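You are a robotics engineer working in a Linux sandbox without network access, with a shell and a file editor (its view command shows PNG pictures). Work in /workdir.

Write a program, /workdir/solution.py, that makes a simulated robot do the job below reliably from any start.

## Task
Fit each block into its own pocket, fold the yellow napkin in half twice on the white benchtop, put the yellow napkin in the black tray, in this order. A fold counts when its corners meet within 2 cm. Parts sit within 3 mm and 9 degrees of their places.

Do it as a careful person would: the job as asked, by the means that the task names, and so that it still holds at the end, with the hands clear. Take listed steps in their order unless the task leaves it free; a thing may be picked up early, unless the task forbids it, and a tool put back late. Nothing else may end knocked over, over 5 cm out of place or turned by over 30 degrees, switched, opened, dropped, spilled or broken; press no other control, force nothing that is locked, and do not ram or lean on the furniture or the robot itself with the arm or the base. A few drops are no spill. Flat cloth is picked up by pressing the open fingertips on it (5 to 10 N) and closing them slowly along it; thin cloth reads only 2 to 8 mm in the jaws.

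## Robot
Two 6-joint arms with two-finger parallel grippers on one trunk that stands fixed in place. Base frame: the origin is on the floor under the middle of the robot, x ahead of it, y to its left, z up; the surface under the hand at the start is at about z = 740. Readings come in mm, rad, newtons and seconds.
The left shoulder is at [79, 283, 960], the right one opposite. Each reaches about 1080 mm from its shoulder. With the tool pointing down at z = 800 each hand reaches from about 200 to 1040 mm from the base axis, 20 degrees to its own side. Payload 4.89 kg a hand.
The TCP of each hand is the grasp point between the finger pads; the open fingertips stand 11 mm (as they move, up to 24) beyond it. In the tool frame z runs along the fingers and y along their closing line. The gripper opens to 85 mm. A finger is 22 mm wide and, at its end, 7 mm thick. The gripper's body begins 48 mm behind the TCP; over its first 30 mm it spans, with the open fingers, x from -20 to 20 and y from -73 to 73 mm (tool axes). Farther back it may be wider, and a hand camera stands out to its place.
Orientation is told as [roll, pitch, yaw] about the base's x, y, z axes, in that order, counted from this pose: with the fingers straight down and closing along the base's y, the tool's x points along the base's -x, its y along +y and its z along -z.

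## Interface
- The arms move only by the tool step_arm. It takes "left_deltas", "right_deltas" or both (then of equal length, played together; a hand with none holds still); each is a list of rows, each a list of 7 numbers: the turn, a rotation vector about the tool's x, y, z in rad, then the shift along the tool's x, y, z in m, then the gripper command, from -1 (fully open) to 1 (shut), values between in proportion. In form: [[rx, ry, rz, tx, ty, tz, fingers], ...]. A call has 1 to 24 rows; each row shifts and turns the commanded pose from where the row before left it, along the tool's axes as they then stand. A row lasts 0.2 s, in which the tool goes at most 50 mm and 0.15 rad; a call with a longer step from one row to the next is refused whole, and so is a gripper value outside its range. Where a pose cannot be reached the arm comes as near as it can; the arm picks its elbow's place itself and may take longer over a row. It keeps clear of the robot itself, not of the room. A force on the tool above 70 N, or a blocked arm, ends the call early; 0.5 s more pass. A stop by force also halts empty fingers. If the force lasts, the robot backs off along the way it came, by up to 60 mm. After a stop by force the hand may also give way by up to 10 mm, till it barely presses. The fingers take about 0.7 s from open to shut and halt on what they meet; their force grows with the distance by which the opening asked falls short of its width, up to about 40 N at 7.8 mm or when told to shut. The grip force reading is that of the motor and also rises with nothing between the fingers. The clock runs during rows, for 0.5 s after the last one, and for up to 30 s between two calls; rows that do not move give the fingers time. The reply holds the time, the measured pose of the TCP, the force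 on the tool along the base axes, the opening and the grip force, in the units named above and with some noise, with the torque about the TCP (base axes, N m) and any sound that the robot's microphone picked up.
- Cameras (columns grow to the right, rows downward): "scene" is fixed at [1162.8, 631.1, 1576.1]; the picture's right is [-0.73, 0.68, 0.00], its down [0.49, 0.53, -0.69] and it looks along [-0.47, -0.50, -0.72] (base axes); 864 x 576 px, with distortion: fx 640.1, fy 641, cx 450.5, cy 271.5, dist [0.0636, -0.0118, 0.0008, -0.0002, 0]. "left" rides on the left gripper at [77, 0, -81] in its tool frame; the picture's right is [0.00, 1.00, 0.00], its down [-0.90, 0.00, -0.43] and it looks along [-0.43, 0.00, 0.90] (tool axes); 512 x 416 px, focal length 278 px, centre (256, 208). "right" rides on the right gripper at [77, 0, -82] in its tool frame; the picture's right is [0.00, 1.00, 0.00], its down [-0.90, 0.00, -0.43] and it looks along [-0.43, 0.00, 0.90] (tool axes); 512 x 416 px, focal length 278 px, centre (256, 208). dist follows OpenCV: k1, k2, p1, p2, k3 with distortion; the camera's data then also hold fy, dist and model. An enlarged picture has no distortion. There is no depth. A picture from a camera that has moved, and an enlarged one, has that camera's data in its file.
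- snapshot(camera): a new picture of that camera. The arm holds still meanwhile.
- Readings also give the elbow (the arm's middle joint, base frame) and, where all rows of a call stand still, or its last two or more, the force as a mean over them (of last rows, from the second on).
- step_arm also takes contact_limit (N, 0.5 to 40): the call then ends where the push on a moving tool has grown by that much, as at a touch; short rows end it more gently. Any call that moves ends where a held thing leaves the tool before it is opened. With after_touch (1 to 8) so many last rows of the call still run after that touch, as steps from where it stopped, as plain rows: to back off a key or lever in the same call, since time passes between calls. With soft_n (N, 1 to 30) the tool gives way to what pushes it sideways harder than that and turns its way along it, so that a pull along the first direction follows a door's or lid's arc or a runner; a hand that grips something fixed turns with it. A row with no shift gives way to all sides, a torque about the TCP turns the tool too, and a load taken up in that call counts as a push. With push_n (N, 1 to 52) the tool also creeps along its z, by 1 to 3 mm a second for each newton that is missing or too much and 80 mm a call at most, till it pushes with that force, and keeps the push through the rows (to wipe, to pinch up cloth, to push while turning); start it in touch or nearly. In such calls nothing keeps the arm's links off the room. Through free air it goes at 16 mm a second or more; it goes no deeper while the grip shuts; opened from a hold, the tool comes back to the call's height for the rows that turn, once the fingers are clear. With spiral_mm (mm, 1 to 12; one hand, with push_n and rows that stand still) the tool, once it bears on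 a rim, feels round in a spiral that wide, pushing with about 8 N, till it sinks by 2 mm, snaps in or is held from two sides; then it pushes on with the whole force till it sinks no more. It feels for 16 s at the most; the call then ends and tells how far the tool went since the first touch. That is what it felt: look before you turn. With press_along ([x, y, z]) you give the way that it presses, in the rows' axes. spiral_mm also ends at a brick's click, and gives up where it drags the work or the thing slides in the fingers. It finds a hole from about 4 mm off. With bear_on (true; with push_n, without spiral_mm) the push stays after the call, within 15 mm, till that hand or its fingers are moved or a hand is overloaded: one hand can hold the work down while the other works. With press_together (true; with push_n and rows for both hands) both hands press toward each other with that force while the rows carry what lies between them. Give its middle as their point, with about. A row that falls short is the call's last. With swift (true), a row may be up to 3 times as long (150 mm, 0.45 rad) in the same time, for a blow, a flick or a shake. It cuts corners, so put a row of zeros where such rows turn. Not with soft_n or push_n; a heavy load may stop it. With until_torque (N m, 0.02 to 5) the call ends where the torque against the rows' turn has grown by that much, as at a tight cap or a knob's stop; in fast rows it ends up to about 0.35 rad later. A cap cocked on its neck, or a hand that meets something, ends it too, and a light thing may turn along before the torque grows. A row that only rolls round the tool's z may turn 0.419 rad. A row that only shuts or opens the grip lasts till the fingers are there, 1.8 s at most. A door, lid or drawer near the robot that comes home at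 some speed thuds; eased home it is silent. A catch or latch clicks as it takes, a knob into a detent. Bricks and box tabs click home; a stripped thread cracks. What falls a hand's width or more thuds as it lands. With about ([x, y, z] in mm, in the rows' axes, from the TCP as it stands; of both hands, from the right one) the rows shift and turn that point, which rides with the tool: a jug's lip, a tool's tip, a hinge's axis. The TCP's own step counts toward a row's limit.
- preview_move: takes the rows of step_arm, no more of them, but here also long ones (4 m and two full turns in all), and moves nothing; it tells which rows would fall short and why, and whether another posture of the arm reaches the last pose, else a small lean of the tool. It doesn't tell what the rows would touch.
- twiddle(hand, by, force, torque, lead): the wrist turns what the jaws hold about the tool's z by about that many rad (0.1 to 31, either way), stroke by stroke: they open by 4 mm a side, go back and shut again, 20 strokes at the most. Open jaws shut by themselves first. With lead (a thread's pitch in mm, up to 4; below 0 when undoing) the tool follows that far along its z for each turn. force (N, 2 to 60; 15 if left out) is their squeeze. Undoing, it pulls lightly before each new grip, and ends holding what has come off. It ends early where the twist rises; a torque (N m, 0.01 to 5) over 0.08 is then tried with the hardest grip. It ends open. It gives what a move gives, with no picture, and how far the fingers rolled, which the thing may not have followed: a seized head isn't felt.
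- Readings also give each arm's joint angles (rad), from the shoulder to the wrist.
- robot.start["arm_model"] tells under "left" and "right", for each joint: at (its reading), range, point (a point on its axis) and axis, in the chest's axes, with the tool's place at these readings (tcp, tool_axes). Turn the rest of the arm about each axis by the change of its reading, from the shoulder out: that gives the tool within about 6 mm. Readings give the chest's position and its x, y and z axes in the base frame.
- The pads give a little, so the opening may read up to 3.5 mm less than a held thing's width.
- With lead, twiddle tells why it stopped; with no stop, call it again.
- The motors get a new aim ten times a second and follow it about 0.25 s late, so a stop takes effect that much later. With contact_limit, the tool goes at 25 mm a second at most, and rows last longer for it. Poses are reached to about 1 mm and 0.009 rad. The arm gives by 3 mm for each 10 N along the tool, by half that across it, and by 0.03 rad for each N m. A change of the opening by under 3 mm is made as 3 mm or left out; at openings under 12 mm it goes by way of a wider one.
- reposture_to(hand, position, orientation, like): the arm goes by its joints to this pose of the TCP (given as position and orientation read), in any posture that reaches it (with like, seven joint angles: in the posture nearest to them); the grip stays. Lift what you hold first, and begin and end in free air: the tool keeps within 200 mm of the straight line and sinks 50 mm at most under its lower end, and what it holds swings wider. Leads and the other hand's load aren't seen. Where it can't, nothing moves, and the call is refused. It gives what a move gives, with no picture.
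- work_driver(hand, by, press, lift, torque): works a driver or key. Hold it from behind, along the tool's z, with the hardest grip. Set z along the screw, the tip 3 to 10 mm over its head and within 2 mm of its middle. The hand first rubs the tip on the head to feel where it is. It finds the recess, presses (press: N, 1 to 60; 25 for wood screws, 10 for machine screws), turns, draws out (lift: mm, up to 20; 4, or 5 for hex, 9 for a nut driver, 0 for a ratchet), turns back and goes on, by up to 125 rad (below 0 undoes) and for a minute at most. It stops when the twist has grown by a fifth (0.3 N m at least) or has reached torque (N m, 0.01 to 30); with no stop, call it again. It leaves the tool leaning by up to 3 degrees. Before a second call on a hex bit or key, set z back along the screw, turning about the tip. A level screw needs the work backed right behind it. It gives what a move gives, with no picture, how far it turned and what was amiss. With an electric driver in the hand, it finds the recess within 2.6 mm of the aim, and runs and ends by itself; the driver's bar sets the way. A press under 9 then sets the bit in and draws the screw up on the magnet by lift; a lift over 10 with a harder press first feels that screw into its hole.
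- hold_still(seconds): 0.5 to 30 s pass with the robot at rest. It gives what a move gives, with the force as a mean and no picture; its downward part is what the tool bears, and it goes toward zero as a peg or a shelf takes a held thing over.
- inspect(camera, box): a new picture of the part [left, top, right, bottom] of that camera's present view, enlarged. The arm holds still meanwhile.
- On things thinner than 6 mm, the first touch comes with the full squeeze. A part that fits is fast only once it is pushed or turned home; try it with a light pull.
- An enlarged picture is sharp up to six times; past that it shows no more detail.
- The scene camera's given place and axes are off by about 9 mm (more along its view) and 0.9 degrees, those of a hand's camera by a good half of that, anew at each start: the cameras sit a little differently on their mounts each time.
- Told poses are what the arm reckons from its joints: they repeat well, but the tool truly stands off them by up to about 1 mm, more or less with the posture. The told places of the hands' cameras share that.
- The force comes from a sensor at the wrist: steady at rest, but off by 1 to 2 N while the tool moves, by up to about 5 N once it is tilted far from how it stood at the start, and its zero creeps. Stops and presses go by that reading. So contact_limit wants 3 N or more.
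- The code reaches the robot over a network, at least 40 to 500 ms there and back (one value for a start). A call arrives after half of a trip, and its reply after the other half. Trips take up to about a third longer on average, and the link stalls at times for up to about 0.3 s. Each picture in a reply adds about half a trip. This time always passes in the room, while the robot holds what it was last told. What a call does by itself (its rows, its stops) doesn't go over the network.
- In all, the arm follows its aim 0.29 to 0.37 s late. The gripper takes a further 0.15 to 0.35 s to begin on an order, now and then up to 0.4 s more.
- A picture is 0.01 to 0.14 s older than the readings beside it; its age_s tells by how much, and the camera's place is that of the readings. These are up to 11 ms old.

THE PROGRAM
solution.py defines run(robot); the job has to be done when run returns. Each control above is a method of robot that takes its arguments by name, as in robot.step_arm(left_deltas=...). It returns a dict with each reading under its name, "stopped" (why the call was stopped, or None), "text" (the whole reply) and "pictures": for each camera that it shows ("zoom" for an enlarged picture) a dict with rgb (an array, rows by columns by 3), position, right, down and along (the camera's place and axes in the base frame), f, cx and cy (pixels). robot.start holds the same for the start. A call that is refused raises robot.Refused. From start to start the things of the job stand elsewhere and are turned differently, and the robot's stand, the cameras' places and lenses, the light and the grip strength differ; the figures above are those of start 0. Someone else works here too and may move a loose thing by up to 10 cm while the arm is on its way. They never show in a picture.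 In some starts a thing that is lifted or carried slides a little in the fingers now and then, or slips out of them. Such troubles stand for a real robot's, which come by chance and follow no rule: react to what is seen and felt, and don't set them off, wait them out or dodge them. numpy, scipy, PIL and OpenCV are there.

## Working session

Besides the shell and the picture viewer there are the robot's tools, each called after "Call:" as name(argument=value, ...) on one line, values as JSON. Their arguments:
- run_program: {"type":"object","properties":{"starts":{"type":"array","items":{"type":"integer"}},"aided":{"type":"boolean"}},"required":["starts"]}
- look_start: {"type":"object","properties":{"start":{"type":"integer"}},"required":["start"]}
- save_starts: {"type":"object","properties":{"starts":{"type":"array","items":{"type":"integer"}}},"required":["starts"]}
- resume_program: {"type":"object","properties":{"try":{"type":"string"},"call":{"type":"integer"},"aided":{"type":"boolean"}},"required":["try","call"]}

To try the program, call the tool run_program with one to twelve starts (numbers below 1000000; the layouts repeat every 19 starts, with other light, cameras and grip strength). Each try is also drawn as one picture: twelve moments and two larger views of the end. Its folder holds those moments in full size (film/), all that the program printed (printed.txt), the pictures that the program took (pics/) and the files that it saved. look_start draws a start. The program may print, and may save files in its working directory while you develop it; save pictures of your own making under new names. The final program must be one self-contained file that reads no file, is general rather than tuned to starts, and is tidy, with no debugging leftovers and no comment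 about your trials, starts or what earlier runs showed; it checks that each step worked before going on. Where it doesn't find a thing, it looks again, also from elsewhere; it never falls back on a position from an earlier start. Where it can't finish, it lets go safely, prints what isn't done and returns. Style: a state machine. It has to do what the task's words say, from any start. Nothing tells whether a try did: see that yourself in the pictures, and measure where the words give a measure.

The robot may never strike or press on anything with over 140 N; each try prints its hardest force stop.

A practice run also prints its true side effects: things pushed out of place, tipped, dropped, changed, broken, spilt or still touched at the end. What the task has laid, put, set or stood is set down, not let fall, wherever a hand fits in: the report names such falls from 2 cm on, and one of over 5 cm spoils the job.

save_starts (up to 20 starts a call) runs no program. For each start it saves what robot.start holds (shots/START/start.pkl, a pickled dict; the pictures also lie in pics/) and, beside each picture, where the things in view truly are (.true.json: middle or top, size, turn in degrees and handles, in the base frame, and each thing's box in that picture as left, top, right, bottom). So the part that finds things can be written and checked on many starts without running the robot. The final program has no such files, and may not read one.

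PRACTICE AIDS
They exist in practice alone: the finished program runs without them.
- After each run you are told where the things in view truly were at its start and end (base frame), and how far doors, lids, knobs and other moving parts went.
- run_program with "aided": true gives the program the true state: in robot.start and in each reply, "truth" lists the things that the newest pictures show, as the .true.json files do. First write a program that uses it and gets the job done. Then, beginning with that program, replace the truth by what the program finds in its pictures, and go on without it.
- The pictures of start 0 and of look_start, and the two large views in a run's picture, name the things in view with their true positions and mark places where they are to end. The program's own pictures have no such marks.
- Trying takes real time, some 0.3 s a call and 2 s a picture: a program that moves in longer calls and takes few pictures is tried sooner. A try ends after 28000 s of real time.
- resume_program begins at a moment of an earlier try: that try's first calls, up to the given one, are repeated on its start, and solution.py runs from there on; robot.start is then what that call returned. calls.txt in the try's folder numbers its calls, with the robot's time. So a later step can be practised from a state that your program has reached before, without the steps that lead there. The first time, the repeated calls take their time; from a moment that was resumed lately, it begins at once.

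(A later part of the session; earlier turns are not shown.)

```bash
cd /workdir; cat src/p8*.py
```

```text
# ---------------------------------------------------------------- handling the napkin

SPREAD_OPENING = 38.0
FOLD_OPENING = 50.0
BOTH_LAYERS_OPENING = 74.0
PINCH_INSET = 18.0
HEM_INSET = 36.0
PINCH_FORCE = 7.0
FOLD_FORCE = 12.0
GATHER_DEPTH = 42.0
FINGER_HALF = 11.0
FRONT_MARGIN = 22.0
ACROSS = -np.pi / 2
AWAY, TOWARD = 1, -1
FOLD_LEANS = (0.0, 0.15, 0.3, 0.4)
ANY_LEAN = (0.0, 0.2, -0.2, 0.38, -0.38, 0.52, -0.55)

Spot = namedtuple("Spot", "index place cornered worth")
Pair = namedtuple("Pair", "merit first second whole")
Hold = namedtuple("Hold", "yaw pitch")
Station = namedtuple("Station", "middle line span height tilt", defaults=(0.0,))
Grasp = namedtuple("Grasp", "cost places line holds opening")


def tips_at(place, height, yaw, pitch, opening=0.0):
    """The pose with the fingertips' lower edge at a height over a place on the bench."""
    tip = at_height(place, BENCH_Z + height + FINGER_HALF * abs(np.sin(pitch)))
    return tool_pose(tip, yaw, pitch).backed(tip_reach(opening))


def station_at(left, right, height=0.0):
    return Station((left + right)[:2] / 2, heading(right - left), float(length((right - left)[:2])), height)


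def lift_to(here, start):
    """Stations that lift cloth straight up and take it to the one from which it is laid down."""
    height, turning = min(start.height, 215), wrap(start.line - here.line)
    return [Station(here.middle + (start.middle - here.middle) * t, here.line + turning * t, here.span,
                    height + (start.height - height) * min(1, 2 * t)) for t in (0, 0.25, 0.5, 0.75, 1)]


def tip_of(arm):
    return arm.pose.backed(-tip_reach(arm.opening)).p


def straight_down(pose):
    return [float(v) for v in -pose.R[2]]


def pinch_spots(cloth, front):
    """Places just inside the outline that are worth a pinch: the ends of hems and other points that stick out."""
    outline, count = cloth.outline, len(cloth.outline)
    inner = cloth.plan.places[cloth.depth >= PINCH_INSET]
    marks = [(int(length(outline - hem.points[end]).argmin()), cornered, 1.0)
             for hem in cloth.hems for end, cornered in zip((0, -1), hem.cornered)]
    bend = cloth.bends(10)
    peaks = np.flatnonzero((bend > 0.55) & (bend == ndimage.maximum_filter1d(bend, 15, mode="wrap")))
    marks += [(int(k), False, 0.5) for k in peaks]
    marks += [(k, False, -0.5) for k in range(0, count, 6)]
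    spots = []
    for index, cornered, worth in sorted(marks, key=lambda mark: (-mark[1], -mark[2])):
        if all(min((index - s.index) % count, (s.index - index) % count) > 8 for s in spots):
            spots.append(Spot(index, inner[length(inner - outline[index]).argmin()], cornered, worth))
    return [spot for spot in spots if spot.place[0] > front + 16]


def spreading_pairs(cloth, front, rumpled, random, doubt):
    """Pairs of places to take the napkin by, with their merits: best are those far apart along one hem,
    and away from the rumpled places at which it was last held. The cloth lies to the left of the line from the first place to the second."""
    count = len(cloth.outline)
    on_hem = np.zeros(count, bool)
    for hem in cloth.hems:
        on_hem[length(cloth.outline[:, None] - hem.points).argmin(0)] = True
    spots, pairs = pinch_spots(cloth, front), []
    luck = {spot.index: doubt * random.standard_normal() - 60 * any(length(spot.place - place) < 60 for place in rumpled)
            for spot in spots}
    for a in spots:
        for b in spots:
            arc = np.arange(a.index, a.index + (b.index - a.index) % count) % count
            chord = length(cloth.outline[a.index] - cloth.outline[b.index])
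            if length(a.place - b.place) > 95 and len(arc) * OUTLINE_STEP < 1.35 * NAPKIN_SIDE:
                straight = chord / (len(arc) * OUTLINE_STEP)
                merit = min(chord, NAPKIN_SIDE) * (0.3 + 0.7 * on_hem[arc].mean()) * straight ** 1.5
                merit += 25 * (a.worth + b.worth) + 35 * (a.cornered + b.cornered) - 3 * max(0, chord - NAPKIN_SIDE - 5)
                whole = chord > 0.85 * NAPKIN_SIDE and straight > 0.9 and on_hem[arc].mean() > 0.5
                pairs.append(Pair(merit + luck[a.index] + luck[b.index], a.place, b.place, whole))
    return pairs


class NapkinHands:
    """The hands at work on the napkin. A station tells where they are: the middle between their
    fingertips, the heading of the line from the left one to the right one, their distance and height,
    and their tilt about that line."""

    def __init__(self, rig, scene):
        self.rig, self.scene = rig, scene
        self.holds = {}
        self.let_go_at = {}

    # Planning

    def lane(self):
        """The middle of the clearest square of bench at its front edge, and the room round a napkin there."""
        x = self.scene.front + FRONT_MARGIN + NAPKIN_SIDE / 2
        places = np.array([(x, y) for y in np.arange(-300, 120, 2.0)])
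        room = (np.abs(places[:, None] - self.scene.obstacles()[:, :2]) - NAPKIN_SIDE / 2).max(2).min(1)
        best = (np.minimum(room, 30) - 0.04 * np.abs(places[:, 1])).argmax()
        return places[best], room[best]

    def poses(self, station, holds=None, leaning=True):
        poses = {}
        along = towards(station.line)
        for arm, hold in (holds or self.holds).items():
            place = station.middle - arm.side * along * station.span / 2
            pose = tips_at(place, station.height, station.line + hold.yaw, hold.pitch)
            tip = pose.backed(-tip_reach(0)).p
            pose = Frame(tip, spin(station.tilt * at_height(along, 0))) @ pose.shifted(-tip)
            poses[arm] = arm.leaning_out(pose, tip) if leaning else pose
        return poses

    def hold_options(self, arm, place, line, stations, opening, swings, leans):
        """The holds that a hand can take at a place and keep through some stations, with their costs and
        poses. A swing turns the closing line from square to the hands' line; a lean tips the hand outward."""
        obstacles = self.scene.obstacles()
        options = []
        for swing, flip, lean in product(swings, (0, 1), leans):
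            hold = Hold(((arm is self.rig.right) + flip) * np.pi + swing, lean if flip else -lean)
            pose = tips_at(place, 0, line + hold.yaw, hold.pitch, opening)
            if not arm.reaches(pose, pose.raised(70)) or hand_room(pose.raised(5), opening, obstacles, True) < 4:
                continue
            later = [self.poses(station, {arm: hold})[arm] for station in stations]
            wound = [arm.angles(p)[0] - arm.angles(pose)[0] - wrap(s.line - line) for p, s in zip(later, stations)]
            if arm.reaches(*later) and np.abs(wound).max() < 1.5 and hand_room(later[-1].raised(5), 25, obstacles) > 2:
                strain = length(rotvec_of(later[-1].R.T @ self.poses(stations[-1], {arm: hold}, False)[arm].R))
                cost = abs(lean - leans[0]) + 0.6 * abs(swing) + 0.1 * flip + 3 * strain
                options.append((cost, hold, [pose] + later))
        return options

    def plan_grasp(self, places, stations, opening, swings, leans):
        """The easiest way for the two hands to pinch two places and go through some stations, or None."""
        left, right = self.rig.arms
        line = heading(places[right] - places[left])
        if abs(wrap(line - ACROSS)) > 2.0:
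            return None
        if stations[0].height > 100:
            stations = lift_to(station_at(places[left], places[right]), stations[0])[:3] + stations
        options = [self.hold_options(arm, places[arm], line, stations, opening, swings, leans) for arm in (left, right)]
        pairs = sorted(((a[0] + b[0] + 0.2 * (a[1].pitch != b[1].pitch), a, b) for a, b in product(*options)),
                       key=lambda pair: pair[0])
        for cost, a, b in pairs[:400]:
            if all(self.rig.arm_gap({left: p, right: q}) > 14 for p, q in zip(a[2], b[2])):
                return Grasp(cost, places, line, {left: a[1], right: b[1]}, opening)
        return None

    def trail(self, end, drop, way, run_up=105):
        """Stations that lay hanging cloth down behind the hands. Going away from the robot they draw it
        up over the bench's front edge, so that its lower hem cannot tuck under; coming toward the robot
        they have a run-up for that."""
        front, x = self.scene.front, end.middle[0]
        if way == AWAY:
            path = [(front - 45, drop + 45, 0), (front - 45, drop - 45, 0),
                    (front + 0.2 * drop, 0.85 * (drop - 45), 0.3), (front + 0.6 * drop, 0.4 * drop, 0.7)]
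        else:
            path = [(x + drop + run_up - 50, drop + 45, 0), (x + drop + run_up - 50, drop + 10, 0), (x + drop - 60, drop - 60, 0)]
        path += [(x - way * 45, 40, 1), (x - way * 12, end.height + 10, 1)] if end.height < 30 else []
        path += [(x, end.height, 1)]
        return [end._replace(middle=np.array([x, end.middle[1]]), height=height, tilt=end.tilt * share) for x, height, share in path]

    # Taking hold and letting go

    def together(self):
        """The holding hands, in groups that can press in one call."""
        return [[arm for arm, hold in self.holds.items() if hold.pitch == pitch]
                for pitch in {hold.pitch for hold in self.holds.values()}]

    def touch_down(self, poses):
        """Lower the fingertips on to the cloth."""
        for _ in range(3):
            touched = self.rig.move({arm: [pose.raised(-8)] for arm, pose in poses.items()}, step=5, contact_limit=4)
            height = max(arm.pose.p[2] - pose.p[2] for arm, pose in poses.items())
            if height < 12 or max(arm.force[2] for arm in poses) > 3:
                break
        if not touched or height > 18:
            raise Trouble(f"the fingertips came to rest {height:.0f} mm over the bench")

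    def approach(self, grasp):
        """Bring the hands over the places of a grasp; gives their poses on the bench."""
        rig = self.rig
        poses = {arm: tips_at(grasp.places[arm], 0, grasp.line + hold.yaw, hold.pitch, grasp.opening)
                 for arm, hold in grasp.holds.items()}
        for arm in poses:
            arm.order = grasp.opening
        if len(poses) == 2:
            rig.travel_both({arm: pose.raised(70) for arm, pose in poses.items()})
        else:
            rig.travel(*next((arm, pose.raised(70)) for arm, pose in poses.items()))
        rig.go({arm: [pose.raised(35)] for arm, pose in poses.items()}, step=20, rest=2)
        self.holds = dict(grasp.holds)
        return poses

    def press(self, poses, force):
        """Press the fingertips on the cloth, and roll each hand till its two fingers bear alike. Gives the options that keep the press."""
        free = {arm: arm.torque[0] for arm in poses}
        self.touch_down(poses)
        options = dict(push_n=force, press_along=straight_down(next(iter(poses.values()))))
        self.rig.play({arm: [arm.still()] * 3 for arm in poses}, **options)
        rolls = dict.fromkeys(poses, 0.0)
        for _ in range(8):
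            rows = {}
            for arm in poses:
                bias = (arm.torque[0] - free[arm]) / (force * (arm.opening + 7) / 2000)
                rolls[arm] = 0.008 * bias + (rolls[arm] if bias * np.sign(rolls[arm]) > 0.8 else 0) if abs(bias) > 0.35 else 0
                tip = Frame(tip_of(arm), spin(rolls[arm] * arm.pose.R[:, 0]))
                rows[arm] = [arm.row(arm.pose, tip @ arm.pose.shifted(-tip.p)), arm.still(), arm.still()]
            if not any(rolls.values()):
                break
            self.rig.play(rows, **options)
        return options

    def close_along(self, arms, pressing):
        """Shut the fingers slowly while they press, going on where a finger's sticking and slipping ends the call."""
        for _ in range(4):
            rows = {arm: [] for arm in arms}
            for order, arm in product((*np.arange(max(arm.opening for arm in arms) - 1, 12.4, -6.25), 0), arms):
                arm.order = min(order, arm.opening)
                rows[arm].append(arm.still())
            if not self.rig.play(rows, **pressing):
                break

    def pinch(self, grasp, force):
        """Press the open fingertips on the cloth and close them slowly along it."""
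        poses = self.approach(grasp)
        for arms in self.together():
            self.close_along(arms, self.press({arm: poses[arm] for arm in arms}, force))
        self.check_held()

    def check_held(self, least=0.2):
        for arm in self.holds:
            if not least < arm.opening < 14:
                raise Trouble(f"the {arm.name} jaws read {arm.opening:.1f} mm, which is not a good pinch of cloth")

    def lay_hem(self, station, way):
        """Come down while backing off, which lays the hem beyond the pinch outward, and let go."""
        low = station._replace(middle=station.middle - (way * 28, 0), height=5)
        self.carry([low._replace(height=10), low], step=8)
        self.rig.set_fingers({arm: 24 for arm in self.holds})
        self.withdraw(28 * UP)

    def slip_off(self, outward, depth):
        """Open the fingers a little and draw them off the fold."""
        self.rig.set_fingers({arm: 22 for arm in self.holds})
        self.withdraw(depth * at_height(outward, 0) + 6 * UP)

    def withdraw(self, shift):
        paths = {arm: [arm.pose.shifted(shift), arm.pose.shifted(shift).raised(100)] for arm in self.holds}
        self.let_go_at = {arm: tip_of(arm)[:2] for arm in self.holds}
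        self.holds = {}
        if self.rig.move(paths, step=(10, 35)):
            self.rig.go(paths, step=(10, 35))

    # Carrying

    def station(self):
        a, b = (tip_of(arm) for arm in self.rig.arms)
        return station_at(a, b, (a[2] + b[2]) / 2 - BENCH_Z)

    def paths(self, stations):
        poses = [self.poses(station) for station in stations]
        return {arm: [pose[arm] for pose in poses] for arm in self.holds}

    def carry(self, stations, step=20):
        self.rig.go(self.paths(stations), step)
        self.check_held()

    def hang(self, here, start):
        stations = lift_to(here, start)
        self.carry([here._replace(height=20), stations[0]], step=(10, 20))
        self.carry(stations[1:], step=25)

    def draw_taut(self, station):
        """Move the hands apart till the cloth between them pulls; gives their distance."""
        def pull():
            return (self.rig.left.force - self.rig.right.force)[:2] @ towards(station.line) / 2

        slack = pull()
        for _ in range(3):
            stopped = self.rig.move(self.paths([station._replace(span=NAPKIN_SIDE + 10)]), 5, contact_limit=3.5)
            self.check_held()
            if not stopped or pull() - slack > 1.0:
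                break
        return self.station().span

    # The steps

    def plan_spread(self, pairs):
        """The best grasp for spreading, its stations, and the way in which they trail the cloth. A whole
        hem should trail on the side on which the napkin lay, or else it ends up curled over."""
        left, right = self.rig.arms
        lane, _ = self.lane()
        choices = []
        for pair, way, kept in product(pairs, (AWAY, TOWARD), (True, False)):
            ends = np.array([pair.first, pair.second])
            inset = HEM_INSET if pair.whole and kept else PINCH_INSET
            along = unit(pair.second - pair.first)
            ends += (inset - PINCH_INSET) * left_of(along) + 5 * np.array([along, -along])
            places = dict(zip((right, left) if (way == AWAY) == kept else (left, right), ends))
            merit = pair.merit + 20 * (way == AWAY) + kept * (60 if pair.whole else 10)
            choices += [(merit - cost, places, inset, way, run_up) for cost, run_up in ((0, 105), (25, 40))[:1 + (way == TOWARD)]]
        for _, places, inset, way, run_up in sorted(choices, key=lambda choice: -choice[0])[:300]:
            end = Station(lane + (way * (NAPKIN_SIDE / 2 - inset - 9) - 9, 0), ACROSS, NAPKIN_SIDE - 2 * PINCH_INSET, inset + 10)
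            stations = self.trail(end, NAPKIN_SIDE - inset, way, run_up)
            narrow = max(length(places[left] - places[right]), 170)
            checked = [stations[0]._replace(span=narrow), stations[0], end._replace(span=narrow), end._replace(height=5)]
            grasp = self.plan_grasp(places, checked, SPREAD_OPENING, (0, 0.4, -0.4, 0.8, -0.8), ANY_LEAN)
            if grasp:
                return grasp, stations, way
        return None

    def spread(self, grasp, stations, way):
        """Take the napkin by two places, draw it taut between them, and trail it on to the bench."""
        self.pinch(grasp, PINCH_FORCE)
        here = self.station()
        over_bench = stations[0]._replace(middle=np.maximum(stations[0].middle, (self.scene.front + 90, -np.inf)))
        self.hang(here._replace(span=here.span - 10), over_bench)
        span = min(self.draw_taut(over_bench) - 8, stations[0].span + 4)
        stations = [station._replace(span=span) for station in stations]
        self.carry(stations)
        self.lay_hem(stations[-1], way)

    def plan_fold(self, first, second, opening):
        """A grasp at the two ends of a fold, for the left and the right hand, or None."""
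        stations = self.fold_stations(length(first - second), opening)
        return self.plan_grasp(dict(zip(self.rig.arms, (first, second))), [stations[0], stations[-1]], opening, (0,), FOLD_LEANS)

    def fold_stations(self, span, opening):
        drop = (NAPKIN_SIDE - opening) / 2 + 5
        end = Station(np.array([self.scene.front + FRONT_MARGIN + 12 + drop, self.lane()[0][1]]), ACROSS, span, 12, -0.45)
        return self.trail(end, drop, AWAY)

    def fold(self, grasp):
        """Lift the napkin by the line of the fold so that its halves hang together, and trail it down."""
        self.pinch(grasp, FOLD_FORCE)
        self.check_held(least=1.2)
        here = self.station()
        stations = self.fold_stations(here.span, grasp.opening)
        self.hang(here, stations[0])
        self.carry(stations, step=15)
        self.slip_off((AWAY, 0), grasp.opening / 2)

    def gather(self, arm, hold, edge, inward, thickness):
        """Take all layers at a folded edge: one finger holds them down, and the other one pushes the edge up to it."""
        deep, rig = GATHER_DEPTH, self.rig
        inner = at_height(edge + deep * inward, BENCH_Z + thickness)
        axis = np.cross(at_height(inward, 0), UP)

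        def pose_at(opening):
            pose = tips_at(inner[:2] - inward * opening / 2, thickness, heading(left_of(inward)) + hold.yaw, hold.pitch, deep + 6)
            return Frame(inner, spin(np.arctan(thickness / (max(opening, 13) + 7)) * axis)) @ pose.shifted(-inner)

        orders = (*np.linspace(deep + 6, 13, 7), 0)
        arm.order, first = orders[0], pose_at(orders[0])
        rig.travel(arm, first.raised(35))
        self.holds = {arm: hold}
        self.touch_down({arm: first})
        rows = [arm.still()]
        for before, arm.order in zip(orders, orders[1:]):
            rows += [arm.row(pose_at(before), pose_at(max(arm.order, 8))), arm.still()]
        rig.play({arm: rows}, push_n=10, press_along=straight_down(first))
        self.check_held(least=1.2)

    def stow(self, edge, inward):
        """Take the folded napkin by the middle of its second fold, and trail it over a wall of the tray into it."""
        tray, arm = self.scene.tray, self.rig.right
        line, drop = heading(left_of(inward)), NAPKIN_SIDE / 2 + 5 - GATHER_DEPTH
        rim, last = -TRAY_HALF, TRAY_HALF - 20 - GATHER_DEPTH
        path = [(rim - 30, drop + 50, 0), (rim - 30, drop + 10, 0), (rim + 0.35 * drop, 0.9 * drop, 0.3),
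                (rim + 0.75 * drop, 0.6 * drop, 0.7), (last - 30, 50, 1), (last, TRAY_FLOOR + 14, 1)]
        plans = []
        for way in map(towards, tray.yaw + np.arange(4) * np.pi / 2):
            stations = [Station(tray.p[:2] + way * run, heading(way) + ACROSS, 0, height, -0.3 * share) for run, height, share in path]
            options = self.hold_options(arm, edge + 20 * inward, line, [stations[0], stations[-1]], FOLD_OPENING, (0,), (0,))
            plans += [(cost + abs(wrap(stations[0].line - line)), hold, way, stations) for cost, hold, _ in options]
        if not plans:
            raise Trouble("the folded napkin cannot be taken to the tray from where it lies")
        _, hold, way, stations = min(plans, key=lambda plan: plan[0])
        self.gather(arm, hold, edge, inward, 2.0)
        self.hang(Station(tip_of(arm)[:2], line, 0, 0), stations[0])
        self.carry(stations, step=15)
        self.rig.set_fingers({arm: 26})
        self.withdraw(8 * at_height(way, 0) + 25 * UP)

    def shift_tray(self, by):
        """Draw the tray sideways with the shut fingers against the inside of its wall."""
        rig, arm, tray = self.rig, self.rig.right, self.scene.tray
        side = np.sign(by)
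        start = tips_at(tray.p[:2] + (0, side * (TRAY_HALF - 32)), TRAY_FLOOR + 8, 0, 0)
        arm.order = 0
        rig.travel(arm, start.raised(45))
        if rig.move({arm: [start]}, step=5, contact_limit=5):
            rig.go({arm: [arm.pose.raised(60)]})
            raise Trouble("the fingers met something over the tray")
        end = start.shifted((0, by + side * 19, 0))
        rig.go({arm: [end, end.shifted((0, -side * 10, 0)), end.shifted((0, -side * 10, 110))]}, step=(5, 10, 35))
        self.scene.tray = tray.shifted((0, by, 0))

    def lone_trail(self, arm):
        """Stations along a diagonal of the lane for cloth that hangs from one hand."""
        middle, half = self.lane()[0], np.array([130.0, arm.side * 130.0])
        return [Station(middle + share * half, ACROSS, 0, height) for share, height in ((1, 470), (1, 430), (-0.6, 70), (-0.9, 40))]

    def lay_from_one_hand(self, arm):
        """Let the napkin hang from one hand, and trail it on to the bench."""
        stations, tip = self.lone_trail(arm), tip_of(arm)
        self.carry([Station(tip[:2], ACROSS, 0, max(260, tip[2] - BENCH_Z))] + stations, step=25)
        self.lay_hem(stations[-1], TOWARD)

    def shake_out(self, places):
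        """Lift the napkin by the first of some places that a hand can pinch, so that it falls open."""
        for place, arm in product(places, self.rig.arms[::-1]):
            stations = self.lone_trail(arm)[::3]
            options = self.hold_options(arm, place, ACROSS, stations, SPREAD_OPENING, (0, 0.8, -0.8, 1.57), ANY_LEAN[:5])
            if options:
                cost, hold, _ = min(options, key=lambda option: option[0])
                self.rig.park(self.rig.other(arm))
                self.pinch(Grasp(cost, {arm: place}, ACROSS, {arm: hold}, SPREAD_OPENING), PINCH_FORCE)
                self.lay_from_one_hand(arm)
                return
        raise Trouble("no place of the napkin can be pinched")

    def put_down(self):
        """Set down whatever cloth the hands still hold, and lift them."""
        rig = self.rig
        holding = [arm for arm in self.holds if 0.2 < arm.opening < 14]
        if holding and tip_of(holding[0])[2] > BENCH_Z + 60:
            arm, other = holding[0], rig.other(holding[0])
            if other in self.holds:
                rig.set_fingers({other: SPREAD_OPENING})
                rig.go({other: [other.pose.raised(40).shifted((0, other.side * 80, 0))]})
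                rig.park(other)
            self.holds = {arm: Hold(tool_angles(arm.pose)[0] - ACROSS, self.holds[arm].pitch)}
            self.lay_from_one_hand(arm)
        elif self.holds:
            rig.set_fingers({arm: SPREAD_OPENING for arm in self.holds})
            self.withdraw(20 * UP)
```

```bash
cd /workdir; cat src/p9*.py
```

```text
# ---------------------------------------------------------------- the job

class State(Enum):
    SURVEY = auto()
    FIND_BLOCKS = auto()
    CHOOSE_BLOCK = auto()
    TAKE_BLOCK = auto()
    FIT_BLOCK = auto()
    STAGE_BLOCK = auto()
    LOOK_AT_NAPKIN = auto()
    MAKE_ROOM = auto()
    SHAKE_OUT = auto()
    SPREAD = auto()
    FOLD_ONCE = auto()
    CHECK_HALF = auto()
    FOLD_TWICE = auto()
    CHECK_QUARTER = auto()
    STOW = auto()
    CHECK_TRAY = auto()
    DONE = auto()


VISITS_ALLOWED = {State.SURVEY: 3, State.FIND_BLOCKS: 16, State.CHOOSE_BLOCK: 45, State.TAKE_BLOCK: 45,
                  State.FIT_BLOCK: 25, State.STAGE_BLOCK: 12, State.LOOK_AT_NAPKIN: 60, State.MAKE_ROOM: 3,
                  State.SHAKE_OUT: 3, State.SPREAD: 9, State.FOLD_ONCE: 3, State.CHECK_HALF: 20, State.FOLD_TWICE: 3,
                  State.CHECK_QUARTER: 20, State.STOW: 4, State.CHECK_TRAY: 8}
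BLOCK_STATES = (State.FIND_BLOCKS, State.CHOOSE_BLOCK, State.TAKE_BLOCK, State.FIT_BLOCK, State.STAGE_BLOCK)
AFTER_TROUBLE = {State.SURVEY: State.SURVEY, State.CHECK_HALF: State.CHECK_HALF, State.FOLD_TWICE: State.CHECK_HALF,
                 State.CHECK_QUARTER: State.CHECK_QUARTER, State.STOW: State.CHECK_QUARTER,
                 State.CHECK_TRAY: State.CHECK_TRAY, **dict.fromkeys(BLOCK_STATES, State.FIND_BLOCKS)}


class Job:
    """The state machine. Each state's method gives the next state, or raises Trouble."""

    def __init__(self, robot):
        self.rig = Rig(robot)
        self.scene = Scene(self.rig)
        self.block_hand = BlockHand(self.rig, self.scene)
        self.napkin_hands = NapkinHands(self.rig, self.scene)
        self.random = np.random.default_rng(0)
        self.napkin_hint = self.sheet = self.pale_on_top = self.closed_corner = None
        self.tray_shift = 0.0
        self.poor_spreads = 0
        self.stowed = False
        self.visits = dict.fromkeys(State, 0)

    def run(self, state=State.SURVEY):
        while state is not State.DONE:
            self.visits[state] += 1
            if self.visits[state] > VISITS_ALLOWED[state]:
                break
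            try:
                state = getattr(self, state.name.lower())()
            except Trouble as trouble:
                print(f"{state.name}: {trouble}")
                self.free_hands()
                state = AFTER_TROUBLE.get(state, State.LOOK_AT_NAPKIN)
        self.report(state)

    def report(self, state):
        undone = [f"the {shape.name} block is not in its pocket" for shape in SHAPES if shape not in self.scene.seated]
        if not self.stowed:
            undone.append("the napkin is not in the tray, folded twice")
        print(f"Gave up at {state.name}: {'; '.join(undone)}." if undone else "Done.")

    def free_hands(self):
        """Set down whatever is held, and lift the hands clear."""
        hand = self.block_hand
        try:
            if hand.hold is not None and hand.arm.opening > 8:
                hand.set_aside()
            hand.hold = None
            self.napkin_hands.put_down()
        except Trouble as trouble:
            print(f"letting go: {trouble}")

    def survey(self):
        scene = self.scene
        self.rig.park(self.rig.right)
        scene.find_board()
        scene.calibrate()
        scene.find_front()
        scene.find_napkin()
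        if scene.tray is None:
            scene.find_tray()
        return State.FIND_BLOCKS

    def find_blocks(self):
        scene = self.scene
        self.rig.left.order = FULL_OPENING
        scene.loose = {}
        scene.check_pockets()
        if len(scene.seated) == len(SHAPES):
            return State.DONE if self.stowed else State.LOOK_AT_NAPKIN
        scene.find_blocks()
        return State.CHOOSE_BLOCK

    def choose_block(self):
        if not self.scene.loose:
            return State.FIND_BLOCKS
        self.block_hand.plan()
        return State.TAKE_BLOCK

    def take_block(self):
        hand = self.block_hand
        if hand.take():
            return State.FIT_BLOCK if hand.for_pocket else State.STAGE_BLOCK
        self.scene.refind(hand.shape)
        return State.CHOOSE_BLOCK if hand.shape in self.scene.loose else State.FIND_BLOCKS

    def fit_block(self):
        hand = self.block_hand
        if not hand.fit():
            raise Trouble(f"the {hand.shape.name} block will not go into its pocket")
        return State.CHOOSE_BLOCK if hand.check_seated() else State.FIND_BLOCKS

    def stage_block(self):
        self.block_hand.set_down(self.block_hand.grip.goal)
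        return State.CHOOSE_BLOCK

    def see_napkin(self):
        self.rig.left.order = FULL_OPENING
        self.rig.park(self.rig.right)
        hint, self.napkin_hint = self.napkin_hint, None
        self.sheet = Sheet(self.scene.find_napkin(hint))
        return self.sheet

    def look_at_napkin(self):
        sheet = self.see_napkin()
        if self.napkin_hands.lane()[1] < 8 and not self.tray_shift:
            return State.MAKE_ROOM
        if any(sheet.open_from(side) for side in range(4)):
            return State.FOLD_ONCE
        self.poor_spreads = self.poor_spreads + 1 if sheet.cloth.area < 0.6 * NAPKIN_SIDE ** 2 else 0
        return State.SHAKE_OUT if self.poor_spreads > 4 else State.SPREAD

    def make_room(self):
        self.tray_shift = -min(42.0, 2 * (16 - self.napkin_hands.lane()[1]))
        self.napkin_hands.shift_tray(self.tray_shift)
        return State.LOOK_AT_NAPKIN

    def shake_out(self):
        cloth, hands = self.scene.napkin, self.napkin_hands
        spots = sorted(pinch_spots(cloth, self.scene.front), key=lambda spot: -spot.cornered - spot.worth - self.random.random())
        inner = [spot.place + 10 * unit(cloth.middle - spot.place) for spot in spots]
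        if self.closed_corner is not None:
            inner.sort(key=lambda place: -length(place - self.closed_corner))
        self.napkin_hint, self.poor_spreads, self.closed_corner = hands.lane()[0], 0, None
        hands.shake_out(inner + [cloth.middle])
        return State.LOOK_AT_NAPKIN

    def spread(self):
        scene, hands = self.scene, self.napkin_hands
        doubt = min(4 + 2 * self.visits[State.SPREAD], 25)
        plan = hands.plan_spread(spreading_pairs(scene.napkin, scene.front, hands.let_go_at.values(), self.random, doubt))
        if plan is None:
            return State.SHAKE_OUT
        self.napkin_hint = hands.lane()[0]
        hands.spread(*plan)
        return State.LOOK_AT_NAPKIN

    def fold_once(self):
        sheet, hands, plans = self.sheet, self.napkin_hands, []
        for side, on_top in product(range(4), (True, False)):
            weave = sheet.open_from(side)
            if weave:
                ends = sheet.fold_ends(weave, NAPKIN_SIDE / 2, 17)
                grasp = hands.plan_fold(*(ends[::-1] if on_top else ends), FOLD_OPENING)
                if grasp:
                    cost = grasp.cost + 0.2 * abs(wrap(grasp.line - ACROSS)) + 0.05 * weave.lacks[:, int(not on_top)].max()
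                    plans.append((cost, grasp, weave.pale_first == on_top))
        if not plans:
            return State.SPREAD
        _, grasp, self.pale_on_top = min(plans, key=lambda plan: plan[0])
        self.napkin_hint = hands.lane()[0] - (NAPKIN_SIDE / 4, 0)
        hands.fold(grasp)
        return State.CHECK_HALF

    def check_half(self):
        sheet = self.see_napkin()
        side = sheet.side_facing((-1, 0))
        if not sheet.measures(NAPKIN_SIDE - 3, NAPKIN_SIDE / 2, 16, side):
            return State.SPREAD
        return State.FOLD_TWICE

    def fold_twice(self):
        sheet, hands = self.sheet, self.napkin_hands
        side = sheet.side_facing((-1, 0))
        weave = sheet.weave(side, 4, least=-14)
        sticking_out = np.minimum(weave.lacks[0], 0)
        hems, crease = sheet.fold_ends(weave, (NAPKIN_SIDE + sticking_out[0] - sticking_out[1]) / 2, 17)
        plans = [(grasp, arm) for ends, arm in (((hems, crease), self.rig.right), ((crease, hems), self.rig.left))
                 if (grasp := hands.plan_fold(*ends, BOTH_LAYERS_OPENING))]
        if not plans:
            return State.SPREAD
        grasp, closed_hand = min(plans, key=lambda plan: plan[0].cost)
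        self.napkin_hint = hands.lane()[0] - (NAPKIN_SIDE / 4, 0)
        hands.fold(grasp)
        self.closed_corner = hands.let_go_at[closed_hand]
        return State.CHECK_QUARTER

    def check_quarter(self):
        sheet = self.see_napkin()
        return State.STOW if sheet.measures(NAPKIN_SIDE / 2 + 5, NAPKIN_SIDE / 2 + 5, 25) else State.SHAKE_OUT

    def stow(self):
        sheet, hands = self.sheet, self.napkin_hands
        if self.tray_shift:
            hands.shift_tray(-self.tray_shift)
            self.tray_shift = 0.0
            return State.CHECK_QUARTER
        outward = sheet.outward(sheet.side_facing((1, 0)))
        self.rig.park(self.rig.left)
        hands.stow(sheet.cloth.rim(sheet.corners.mean(0), outward), -outward)
        self.napkin_hint = self.scene.tray.p[:2]
        return State.CHECK_TRAY

    def check_tray(self):
        cloth = self.see_napkin().cloth
        beyond = outside_by(TRAY_OUTLINE, self.scene.tray.local(at_height(cloth.outline, BENCH_Z))[:, :2]).max()
        self.stowed = beyond < 20 and cloth.area < 0.32 * NAPKIN_SIDE ** 2
        return State.FIND_BLOCKS if self.stowed else State.SHAKE_OUT


def run(robot):
    Job(robot).run()
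```

```bash
cd /workdir; cat src/p1*.py
```

```text
"""Fit nine blocks into their pockets, fold the napkin twice and lay it in the tray.

Lengths are in mm, angles in rad, and places in the robot's base frame.
"""
from collections import namedtuple
from enum import Enum, auto
from itertools import product

import cv2
import numpy as np
from scipy import ndimage
from scipy.optimize import least_squares
from scipy.spatial.transform import Rotation

# ---------------------------------------------------------------- geometry

UP = np.array([0.0, 0.0, 1.0])
FINGERS_DOWN = np.diag([-1.0, 1.0, -1.0])
BENCH_Z = 740.0


class Trouble(Exception):
    """A step did not work out; the text says what was seen or felt."""


def wrap(angle):
    return (angle + np.pi) % (2 * np.pi) - np.pi


def length(v):
    return np.linalg.norm(v, axis=-1)


def unit(v):
    v = np.asarray(v, float)
    return v / np.maximum(length(v), 1e-9)[..., None]


def heading(v):
    return float(np.arctan2(v[1], v[0]))


def towards(angle):
    return np.array([np.cos(angle), np.sin(angle)])


def left_of(v):
    return np.stack([-v[..., 1], v[..., 0]], -1)


def at_height(xy, z):
    xy = np.asarray(xy, float)[..., :2]
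    return np.concatenate([xy, np.full(xy.shape[:-1] + (1,), float(z))], -1)


def turn(yaw=0.0, pitch=0.0, roll=0.0):
    cy, sy, cp, sp, cr, sr = (f(a) for a in (yaw, pitch, roll) for f in (np.cos, np.sin))
    return np.array([[cy * cp, cy * sp * sr - sy * cr, cy * sp * cr + sy * sr],
                     [sy * cp, sy * sp * sr + cy * cr, sy * sp * cr - cy * sr],
                     [-sp, cp * sr, cp * cr]])


def spin(rotvec):
    return cv2.Rodrigues(np.asarray(rotvec, float))[0]


def rotvec_of(axes):
    return Rotation.from_matrix(axes).as_rotvec()


class Frame:
    """A rigid placement: origin p and axes R (as columns)."""

    def __init__(self, p, R=None):
        self.p = np.array(p, float)
        self.R = np.eye(3) if R is None else np.array(R, float)

    def __matmul__(self, other):
        return Frame(self.p + self.R @ other.p, self.R @ other.R)

    def inverse(self):
        return Frame(-self.R.T @ self.p, self.R.T)

    def carry(self, points):
        return np.asarray(points, float) @ self.R.T + self.p

    def local(self, points):
        return (np.asarray(points, float) - self.p) @ self.R

    def shifted(self, by):
        return Frame(self.p + by, self.R)

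    def raised(self, by):
        return self.shifted(by * UP)

    def backed(self, by):
        return self.shifted(-by * self.R[:, 2])

    @property
    def yaw(self):
        return heading(self.R[:, 0])

    @property
    def lean(self):
        return float(np.arccos(np.clip(abs(self.R[2, 2]), 0, 1)))


def tool_pose(p, yaw=0.0, pitch=0.0, roll=0.0):
    return Frame(p, turn(yaw, pitch, roll) @ FINGERS_DOWN)


def tool_angles(pose):
    m = pose.R @ FINGERS_DOWN
    return np.array([np.arctan2(m[1, 0], m[0, 0]), -np.arcsin(np.clip(m[2, 0], -1, 1)),
                     np.arctan2(m[2, 1], m[2, 2])])


def outside_by(polygon, points):
    """Signed distance of points from a convex, anticlockwise polygon (a lower bound outside)."""
    normals = -left_of(unit(np.roll(polygon, -1, 0) - polygon))
    return (points @ normals.T - (polygon * normals).sum(1)).max(-1)


def hull_of(points):
    return cv2.convexHull(np.float32(points))[:, 0].astype(float)


# ---------------------------------------------------------------- cameras

class Picture:
    """An image with its camera; `fix` corrects the told camera place, in the camera's own axes."""

    def __init__(self, data, fix=None):
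        self.rgb = np.asarray(data["rgb"])
        axes = np.column_stack([data["right"], data["down"], data["along"]])
        u, _, vt = np.linalg.svd(axes)
        self.told = Frame(data["position"], u @ vt)
        self.camera = self.told if fix is None else self.told @ fix
        self.f = np.array([data["f"], data.get("fy", data["f"])], float)
        self.centre = np.array([data["cx"], data["cy"]], float) - 0.5
        self.size = np.array(self.rgb.shape[1::-1])
        if np.any(data.get("dist", 0)):
            matrix = np.array([[self.f[0], 0, self.centre[0]], [0, self.f[1], self.centre[1]], [0, 0, 1]])
            self.rgb = cv2.undistort(self.rgb, matrix, np.asarray(data["dist"], float))
        self.hand = np.zeros(self.rgb.shape[:2], bool)
        self.tool = None

    def pixels(self, points, camera=None):
        q = (camera or self.camera).local(points)
        return self.centre + self.f * q[..., :2] / np.maximum(q[..., 2:], 1.0)

    def rays(self, pixels):
        q = (np.asarray(pixels, float) - self.centre) / self.f
        return unit(at_height(q, 1.0) @ self.camera.R.T)

    def on_level(self, pixels, z):
        d = self.rays(pixels)
        return self.camera.p + d * (z - self.camera.p[2]) / np.minimum(d[..., 2:], -1e-3)

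    def scale_at(self, point):
        """Pixels to the mm at a point."""
        return self.f[0] / max(self.camera.local(point)[2], 1.0)

    def shows(self, pixels, margin=2):
        inside = ((pixels >= margin) & (pixels <= self.size - 1 - margin)).all(-1)
        ij = np.clip(np.round(pixels), 0, self.size - 1).astype(int)
        return inside & ~self.hand[ij[..., 1], ij[..., 0]]

    def outline_mask(self, points):
        mask = np.zeros(self.rgb.shape[:2], np.uint8)
        hull = hull_of(np.clip(self.pixels(points), -4000, 4000))
        cv2.fillConvexPoly(mask, np.int32(np.round(hull * 8)), 1, shift=3)
        return mask > 0


def sample(image, pixels):
    """Bilinear samples of an image at an array of (column, row) places."""
    pixels = np.float32(pixels)
    flat = pixels.reshape(-1, 2)
    grid = np.resize(flat, (len(flat) // 1000 + 1, 1000, 2))
    values = cv2.remap(image, grid, None, cv2.INTER_LINEAR, borderMode=cv2.BORDER_REPLICATE)
    return values.reshape((-1,) + image.shape[2:])[:len(flat)].reshape(pixels.shape[:-1] + image.shape[2:])


# ---------------------------------------------------------------- the robot

FULL_OPENING = 85.0
ROW_TURN = 0.14
ROW_SHIFT = 46.0
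TRAVEL_Z = BENCH_Z + 125
HAND_BALLS = np.array([(0, y, z, r) for y, z, r in ((22, 8, 16), (34, -25, 22), (36, -62, 32)) for y in (-y, y)]
                      + [(0, 0, -100, 45), (0, 0, -150, 45), (0, 0, -195, 45), (80, 0, -88, 36), (-48, 0, -110, 34)])

Posture = namedtuple("Posture", "azimuth stretch twist across wrist")


def tip_reach(opening):
    """How far the fingertips stand beyond the TCP."""
    return 24.0 - 13.0 * (opening / FULL_OPENING) ** 2


def box_corners(x, y, z):
    return np.array([(a, b, c) for a in x for b in y for c in z], float)


def hand_boxes(opening):
    """Finger pads, finger links, body and camera as (x, y, z) ranges in the tool frame."""
    tip, pad = tip_reach(opening), opening / 2
    boxes = [((-38, 38), (-45, 45), (-150, -60)), ((-20, 20), (-66, 66), (-80, -42)),
             ((55, 105), (-24, 24), (-110, -62)), ((-70, -35), (-30, 30), (-140, -80))]
    for s in (-1, 1):
        boxes.append(((-11, 11), (s * pad, s * (pad + 8)), (tip - 38, tip)))
        boxes.append(((-14, 14), (s * pad, s * (pad + 28)), (-45, tip - 36)))
    return boxes


class Arm:
    """One arm: its reach, its readings and its camera's mount."""

    def __init__(self, name, start):
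        model = start["arm_model"][name]
        points = np.array(model["point"], float)
        axes = np.array(model["axis"], float)
        tcp = np.array(model["tcp"], float)
        across = unit(axes[1])

        def in_plane(v):
            return float(length(v - (v @ across) * across))

        self.name = name
        self.side = 1 if name == "left" else -1
        self.base = np.array(start["chest position"], float) + at_height(points[0], points[1][2])
        self.upper, self.fore = in_plane(points[3] - points[1]), in_plane(points[4] - points[3])
        self.span = self.upper + self.fore
        self.offset = abs(float((tcp - points[0]) @ across))
        self.wrist = abs(float((points[6] - points[5]) @ axes[5]))
        self.hand_length = abs(float((tcp - points[5]) @ axes[6]))
        self.twist_limit = float(model["range"][6][1])
        self.read(start)
        self.order = self.opening
        self.mount = self.pose.inverse() @ Picture(start["pictures"][name]).told
        self.fix = Frame([0, 0, 0])

    def read(self, reply):
        roll, pitch, yaw = reply[self.name + "_orientation"]
        self.pose = tool_pose(reply[self.name + "_position"], yaw, pitch, roll)
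        self.opening = float(reply[self.name + "_gripper_width"])
        self.force = np.array(reply.get(self.name + "_mean force", reply[self.name + "_force"]), float)
        self.torque = np.array(reply[self.name + "_ft_torque"], float) @ self.pose.R

    def posture(self, pose):
        """The arm plane's azimuth, the stretch from shoulder to wrist, the last joint's angle, the
        fingers' part across the arm plane and the place of the middle wrist joint."""
        z = pose.R[:, 2]
        w = pose.p - self.hand_length * z - self.base
        azimuth = heading(w) + self.side * np.arcsin(min(1.0, self.offset / max(np.hypot(w[0], w[1]), 1.0)))
        c, s = np.cos(azimuth), np.sin(azimuth)
        u = unit([-z[2] * c, -z[2] * s, z[0] * c + z[1] * s])
        w = w - self.wrist * u
        twist = -wrap(np.pi - np.arctan2(u @ pose.R[:, 1], u @ pose.R[:, 0]))
        return Posture(azimuth, np.hypot(w[0] * c + w[1] * s, w[2]), twist, z[1] * c - z[0] * s, self.base + w)

    def slack(self, pose):
        """How much farther the arm could stretch; below zero where the pose is out of reach."""
        posture = self.posture(pose)
        if abs(posture.twist) > self.twist_limit - 0.04 or abs(posture.across) > 0.9 or posture.stretch < 150:
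            return -1000.0
        return self.span - posture.stretch

    def bulk(self, pose):
        """Balls (x, y, z, radius) that enclose the hand, the wrist and the forearm."""
        posture = self.posture(pose)
        out = at_height(towards(posture.azimuth), 0)
        root = posture.wrist + self.side * self.offset * np.cross(UP, out)
        rise = np.arctan2((root - self.base)[2], (root - self.base) @ out)
        rise += np.arccos(np.clip((self.upper ** 2 + posture.stretch ** 2 - self.fore ** 2)
                                  / (2 * self.upper * posture.stretch), -1, 1))
        elbow = self.base + self.upper * (np.cos(rise) * out + np.sin(rise) * UP)
        joints = [pose.backed(self.hand_length).p, posture.wrist, root, elbow]
        links = np.vstack([np.linspace(a, b, n) for a, b, n in zip(joints, joints[1:], (3, 4, 9))])
        return np.vstack([np.c_[pose.carry(HAND_BALLS[:, :3]), HAND_BALLS[:, 3]], np.c_[links, np.full(16, 56)]])

    def ground_room(self, pose):
        """How far the wrist and the forearm keep above the things on the bench."""
        links = self.bulk(pose)[len(HAND_BALLS):]
        return float((links[:, 2] - links[:, 3]).min() - BENCH_Z - 50)

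    def leaning_out(self, pose, pivot):
        """The pose, leant about a point toward the shoulder as little as it takes to reach it."""
        axis = np.cross(at_height(towards(self.posture(pose).azimuth), 0), UP)
        for lean in np.arange(0, 1.3, 0.05):
            leant = Frame(pivot, spin(lean * axis)) @ pose.shifted(-pivot)
            if self.posture(leant).stretch < self.span - 15:
                break
        return leant

    def facing(self, target, distance, yaw=None):
        """A pose from which the camera has a good view of a target."""
        yaw = self.posture(tool_pose(target)).azimuth if yaw is None else yaw
        return self.leaning_out(tool_pose(target, yaw).backed(distance), np.asarray(target, float))

    def reaches(self, *poses, margin=6.0):
        return all(self.slack(pose) >= margin for pose in poses)

    def angles(self, pose):
        """Yaw, pitch and roll, with the yaw counted so that the wrist never winds past its stop."""
        posture, angles = self.posture(pose), tool_angles(pose)
        angles[0] = posture.azimuth + posture.twist + wrap(angles[0] - posture.azimuth - posture.twist)
        return angles

    def drawn_in(self, pose):
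        """The pose, drawn toward the shoulder as far as it takes to reach it."""
        inward = at_height(unit((self.base - pose.p)[:2]), 0)
        for _ in range(60):
            excess = self.posture(pose).stretch - self.span + 5
            if excess <= 0:
                break
            pose = pose.shifted(inward * max(excess, 1.0))
        return pose

    def between(self, a, b, fractions):
        first, last = self.angles(a), self.angles(b)
        return [self.drawn_in(tool_pose(a.p + (b.p - a.p) * t, *(first + (last - first) * t)))
                for t in fractions]

    def rows_needed(self, a, b, step):
        return max(length(b.p - a.p) / step, length(self.angles(b) - self.angles(a)) / ROW_TURN)

    def row(self, a, b):
        step = a.inverse() @ b
        fingers = np.clip(1 - 2 * self.order / FULL_OPENING, -1, 1)
        return [float(v) for v in (*rotvec_of(step.R), *(step.p / 1000), fingers)]

    def still(self):
        return self.row(self.pose, self.pose)

    def hand_mask(self, picture):
        """Where this hand's own fingers show in its camera's picture."""
        mask = np.zeros(picture.rgb.shape[:2], bool)
        for x, y, z in hand_boxes(self.opening)[4:]:
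            grown = [(min(r) - 1.5, max(r) + 1.5) for r in (x, y, z)]
            mask |= picture.outline_mask(picture.tool.carry(box_corners(*grown)))
        for x, y, z in [((-20, 20), (-75, 75), (-70, -36))]:
            mask |= picture.outline_mask(picture.tool.carry(box_corners(x, y, z)))
        return mask


class Rig:
    """The robot's controls, in terms of poses and pictures."""

    def __init__(self, robot):
        self.robot = robot
        self.left, self.right = self.arms = [Arm(name, robot.start) for name in ("left", "right")]
        self.lens = {name: Picture(data) for name, data in robot.start["pictures"].items()}
        self.reply = robot.start

    def other(self, arm):
        return self.right if arm is self.left else self.left

    def arm_gap(self, poses):
        """The room between the two arms, with one or both at the given poses."""
        a, b = (arm.bulk(poses.get(arm, arm.pose)) for arm in self.arms)
        return float((length(a[:, None, :3] - b[:, :3]) - a[:, None, 3] - b[:, 3]).min())

    def call(self, control, **arguments):
        try:
            reply = getattr(self.robot, control)(**arguments)
        except self.robot.Refused as refusal:
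            raise Trouble(f"{control} was refused: {refusal}") from None
        if "left_position" in reply:
            self.reply = reply
            for arm in self.arms:
                arm.read(reply)
        return reply

    def play(self, rows, **options):
        """Play rows for one or both hands; gives the reason of a stop, or None."""
        for first in range(0, len(next(iter(rows.values()))), 24):
            part = {arm.name + "_deltas": own[first:first + 24] for arm, own in rows.items()}
            reply = self.call("step_arm", **part, **options)
            if reply["stopped"]:
                return reply["stopped"]
        return None

    def plan_rows(self, paths, step):
        """Rows through each hand's way points; the hands pass their way points together."""
        here = {arm: arm.pose for arm in paths}
        rows = {arm: [] for arm in paths}
        steps = np.broadcast_to(step, len(next(iter(paths.values()))))
        for goals, step in zip(zip(*paths.values()), steps):
            legs = dict(zip(paths, goals))
            count = max(1, int(np.ceil(max(a.rows_needed(here[a], g, step) for a, g in legs.items()))))
            for _ in range(30):
                fractions = np.arange(1, count + 1) / count
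                poses = {a: [here[a]] + a.between(here[a], g, fractions) for a, g in legs.items()}
                new = {a: [a.row(p, q) for p, q in zip(own, own[1:])] for a, own in poses.items()}
                every = np.vstack(list(new.values()))
                if length(every[:, :3]).max() < 0.149 and length(every[:, 3:6]).max() < 0.0495:
                    break
                count += 1 + count // 5
            for arm in paths:
                rows[arm] += new[arm]
                here[arm] = poses[arm][-1]
        return rows

    def move(self, paths, step=ROW_SHIFT, rest=0, **options):
        """Move through way points at `step` mm a row; gives the reason of a stop, or None."""
        rows = self.plan_rows(paths, step)
        return self.play({arm: own + [arm.still()] * rest for arm, own in rows.items()}, **options)

    def go(self, paths, step=ROW_SHIFT, rest=0):
        """A move through free air that has to arrive."""
        stop = self.move(paths, step, rest)
        for arm, path in paths.items():
            miss = length(arm.pose.p - arm.drawn_in(path[-1]).p)
            if stop or miss > 20:
                raise Trouble(f"the {arm.name} hand ended {miss:.0f} mm short ({stop or 'out of reach'})")

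    def crossing(self, arm, goal, height):
        """Way points that rise to a safe height, cross over and come down on the goal."""
        return [arm.pose.raised(max(0.0, height - arm.pose.p[2])),
                goal.raised(max(0.0, height - goal.p[2])), goal]

    def park(self, arm):
        self.travel(arm, tool_pose((380, arm.side * 540, 1050)))

    def clear_way(self, paths):
        """Whether the arms keep apart along these way points."""
        here = {arm: arm.pose for arm in paths}
        for goals in zip(*paths.values()):
            legs = {arm: arm.between(here[arm], goal, (0.25, 0.5, 0.75, 1)) for arm, goal in zip(paths, goals)}
            if any(self.arm_gap(dict(zip(legs, poses))) < 5 for poses in zip(*legs.values())):
                return False
            here = dict(zip(paths, goals))
        return True

    def travel(self, arm, goal, height=TRAVEL_Z):
        """Take one hand to a pose over everything on the bench; the other one makes way if it has to."""
        path = self.crossing(arm, goal, height)
        if not self.clear_way({arm: path}):
            other = self.other(arm)
            aside = other.pose.shifted((0, other.side * 150, 0))
            self.go({other: self.crossing(other, aside, height)[:2] + [tool_pose((380, other.side * 540, 1050))]})
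        self.go({arm: path}, rest=1)

    def travel_both(self, goals, height=TRAVEL_Z):
        paths = {arm: self.crossing(arm, goal, height) for arm, goal in goals.items()}
        if not self.clear_way(paths):
            paths = {arm: self.crossing(arm, goal.shifted((0, arm.side * 120, 0)), height)[:2] + paths[arm][1:]
                     for arm, goal in goals.items()}
        self.go(paths)

    def set_fingers(self, openings, rest=1):
        for arm, opening in openings.items():
            arm.order = opening
        self.play({arm: [arm.still()] * (1 + rest) for arm in openings})

    def view(self, arm, points=None):
        """A picture from a hand's camera, enlarged on some points if they are given."""
        if points is None:
            data = self.call("snapshot", camera=arm.name)["pictures"][arm.name]
        else:
            box = self.box_round(self.lens[arm.name], arm.pose @ arm.mount @ arm.fix, points)
            data = self.call("inspect", camera=arm.name, box=box)["pictures"]["zoom"]
        picture = Picture(data, arm.fix)
        picture.tool = picture.told @ arm.mount.inverse()
        picture.hand = arm.hand_mask(picture)
        return picture

    def overview(self, points=None):
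        """A picture from the fixed camera, enlarged on some points if they are given."""
        if points is None:
            return Picture(self.call("snapshot", camera="scene")["pictures"]["scene"])
        box = self.box_round(self.lens["scene"], self.lens["scene"].camera, points)
        return Picture(self.call("inspect", camera="scene", box=box)["pictures"]["zoom"])

    @staticmethod
    def box_round(lens, camera, points):
        pixels = np.clip(lens.pixels(points, camera), 0, lens.size)
        low, high = pixels.min(0), pixels.max(0)
        half = lens.size * np.clip(((high - low) / lens.size).max(), 1 / 6, 1) / 2
        middle = np.clip((low + high) / 2, half, lens.size - half)
        return [int(round(v)) for v in (*(middle - half), *(middle + half))]
```

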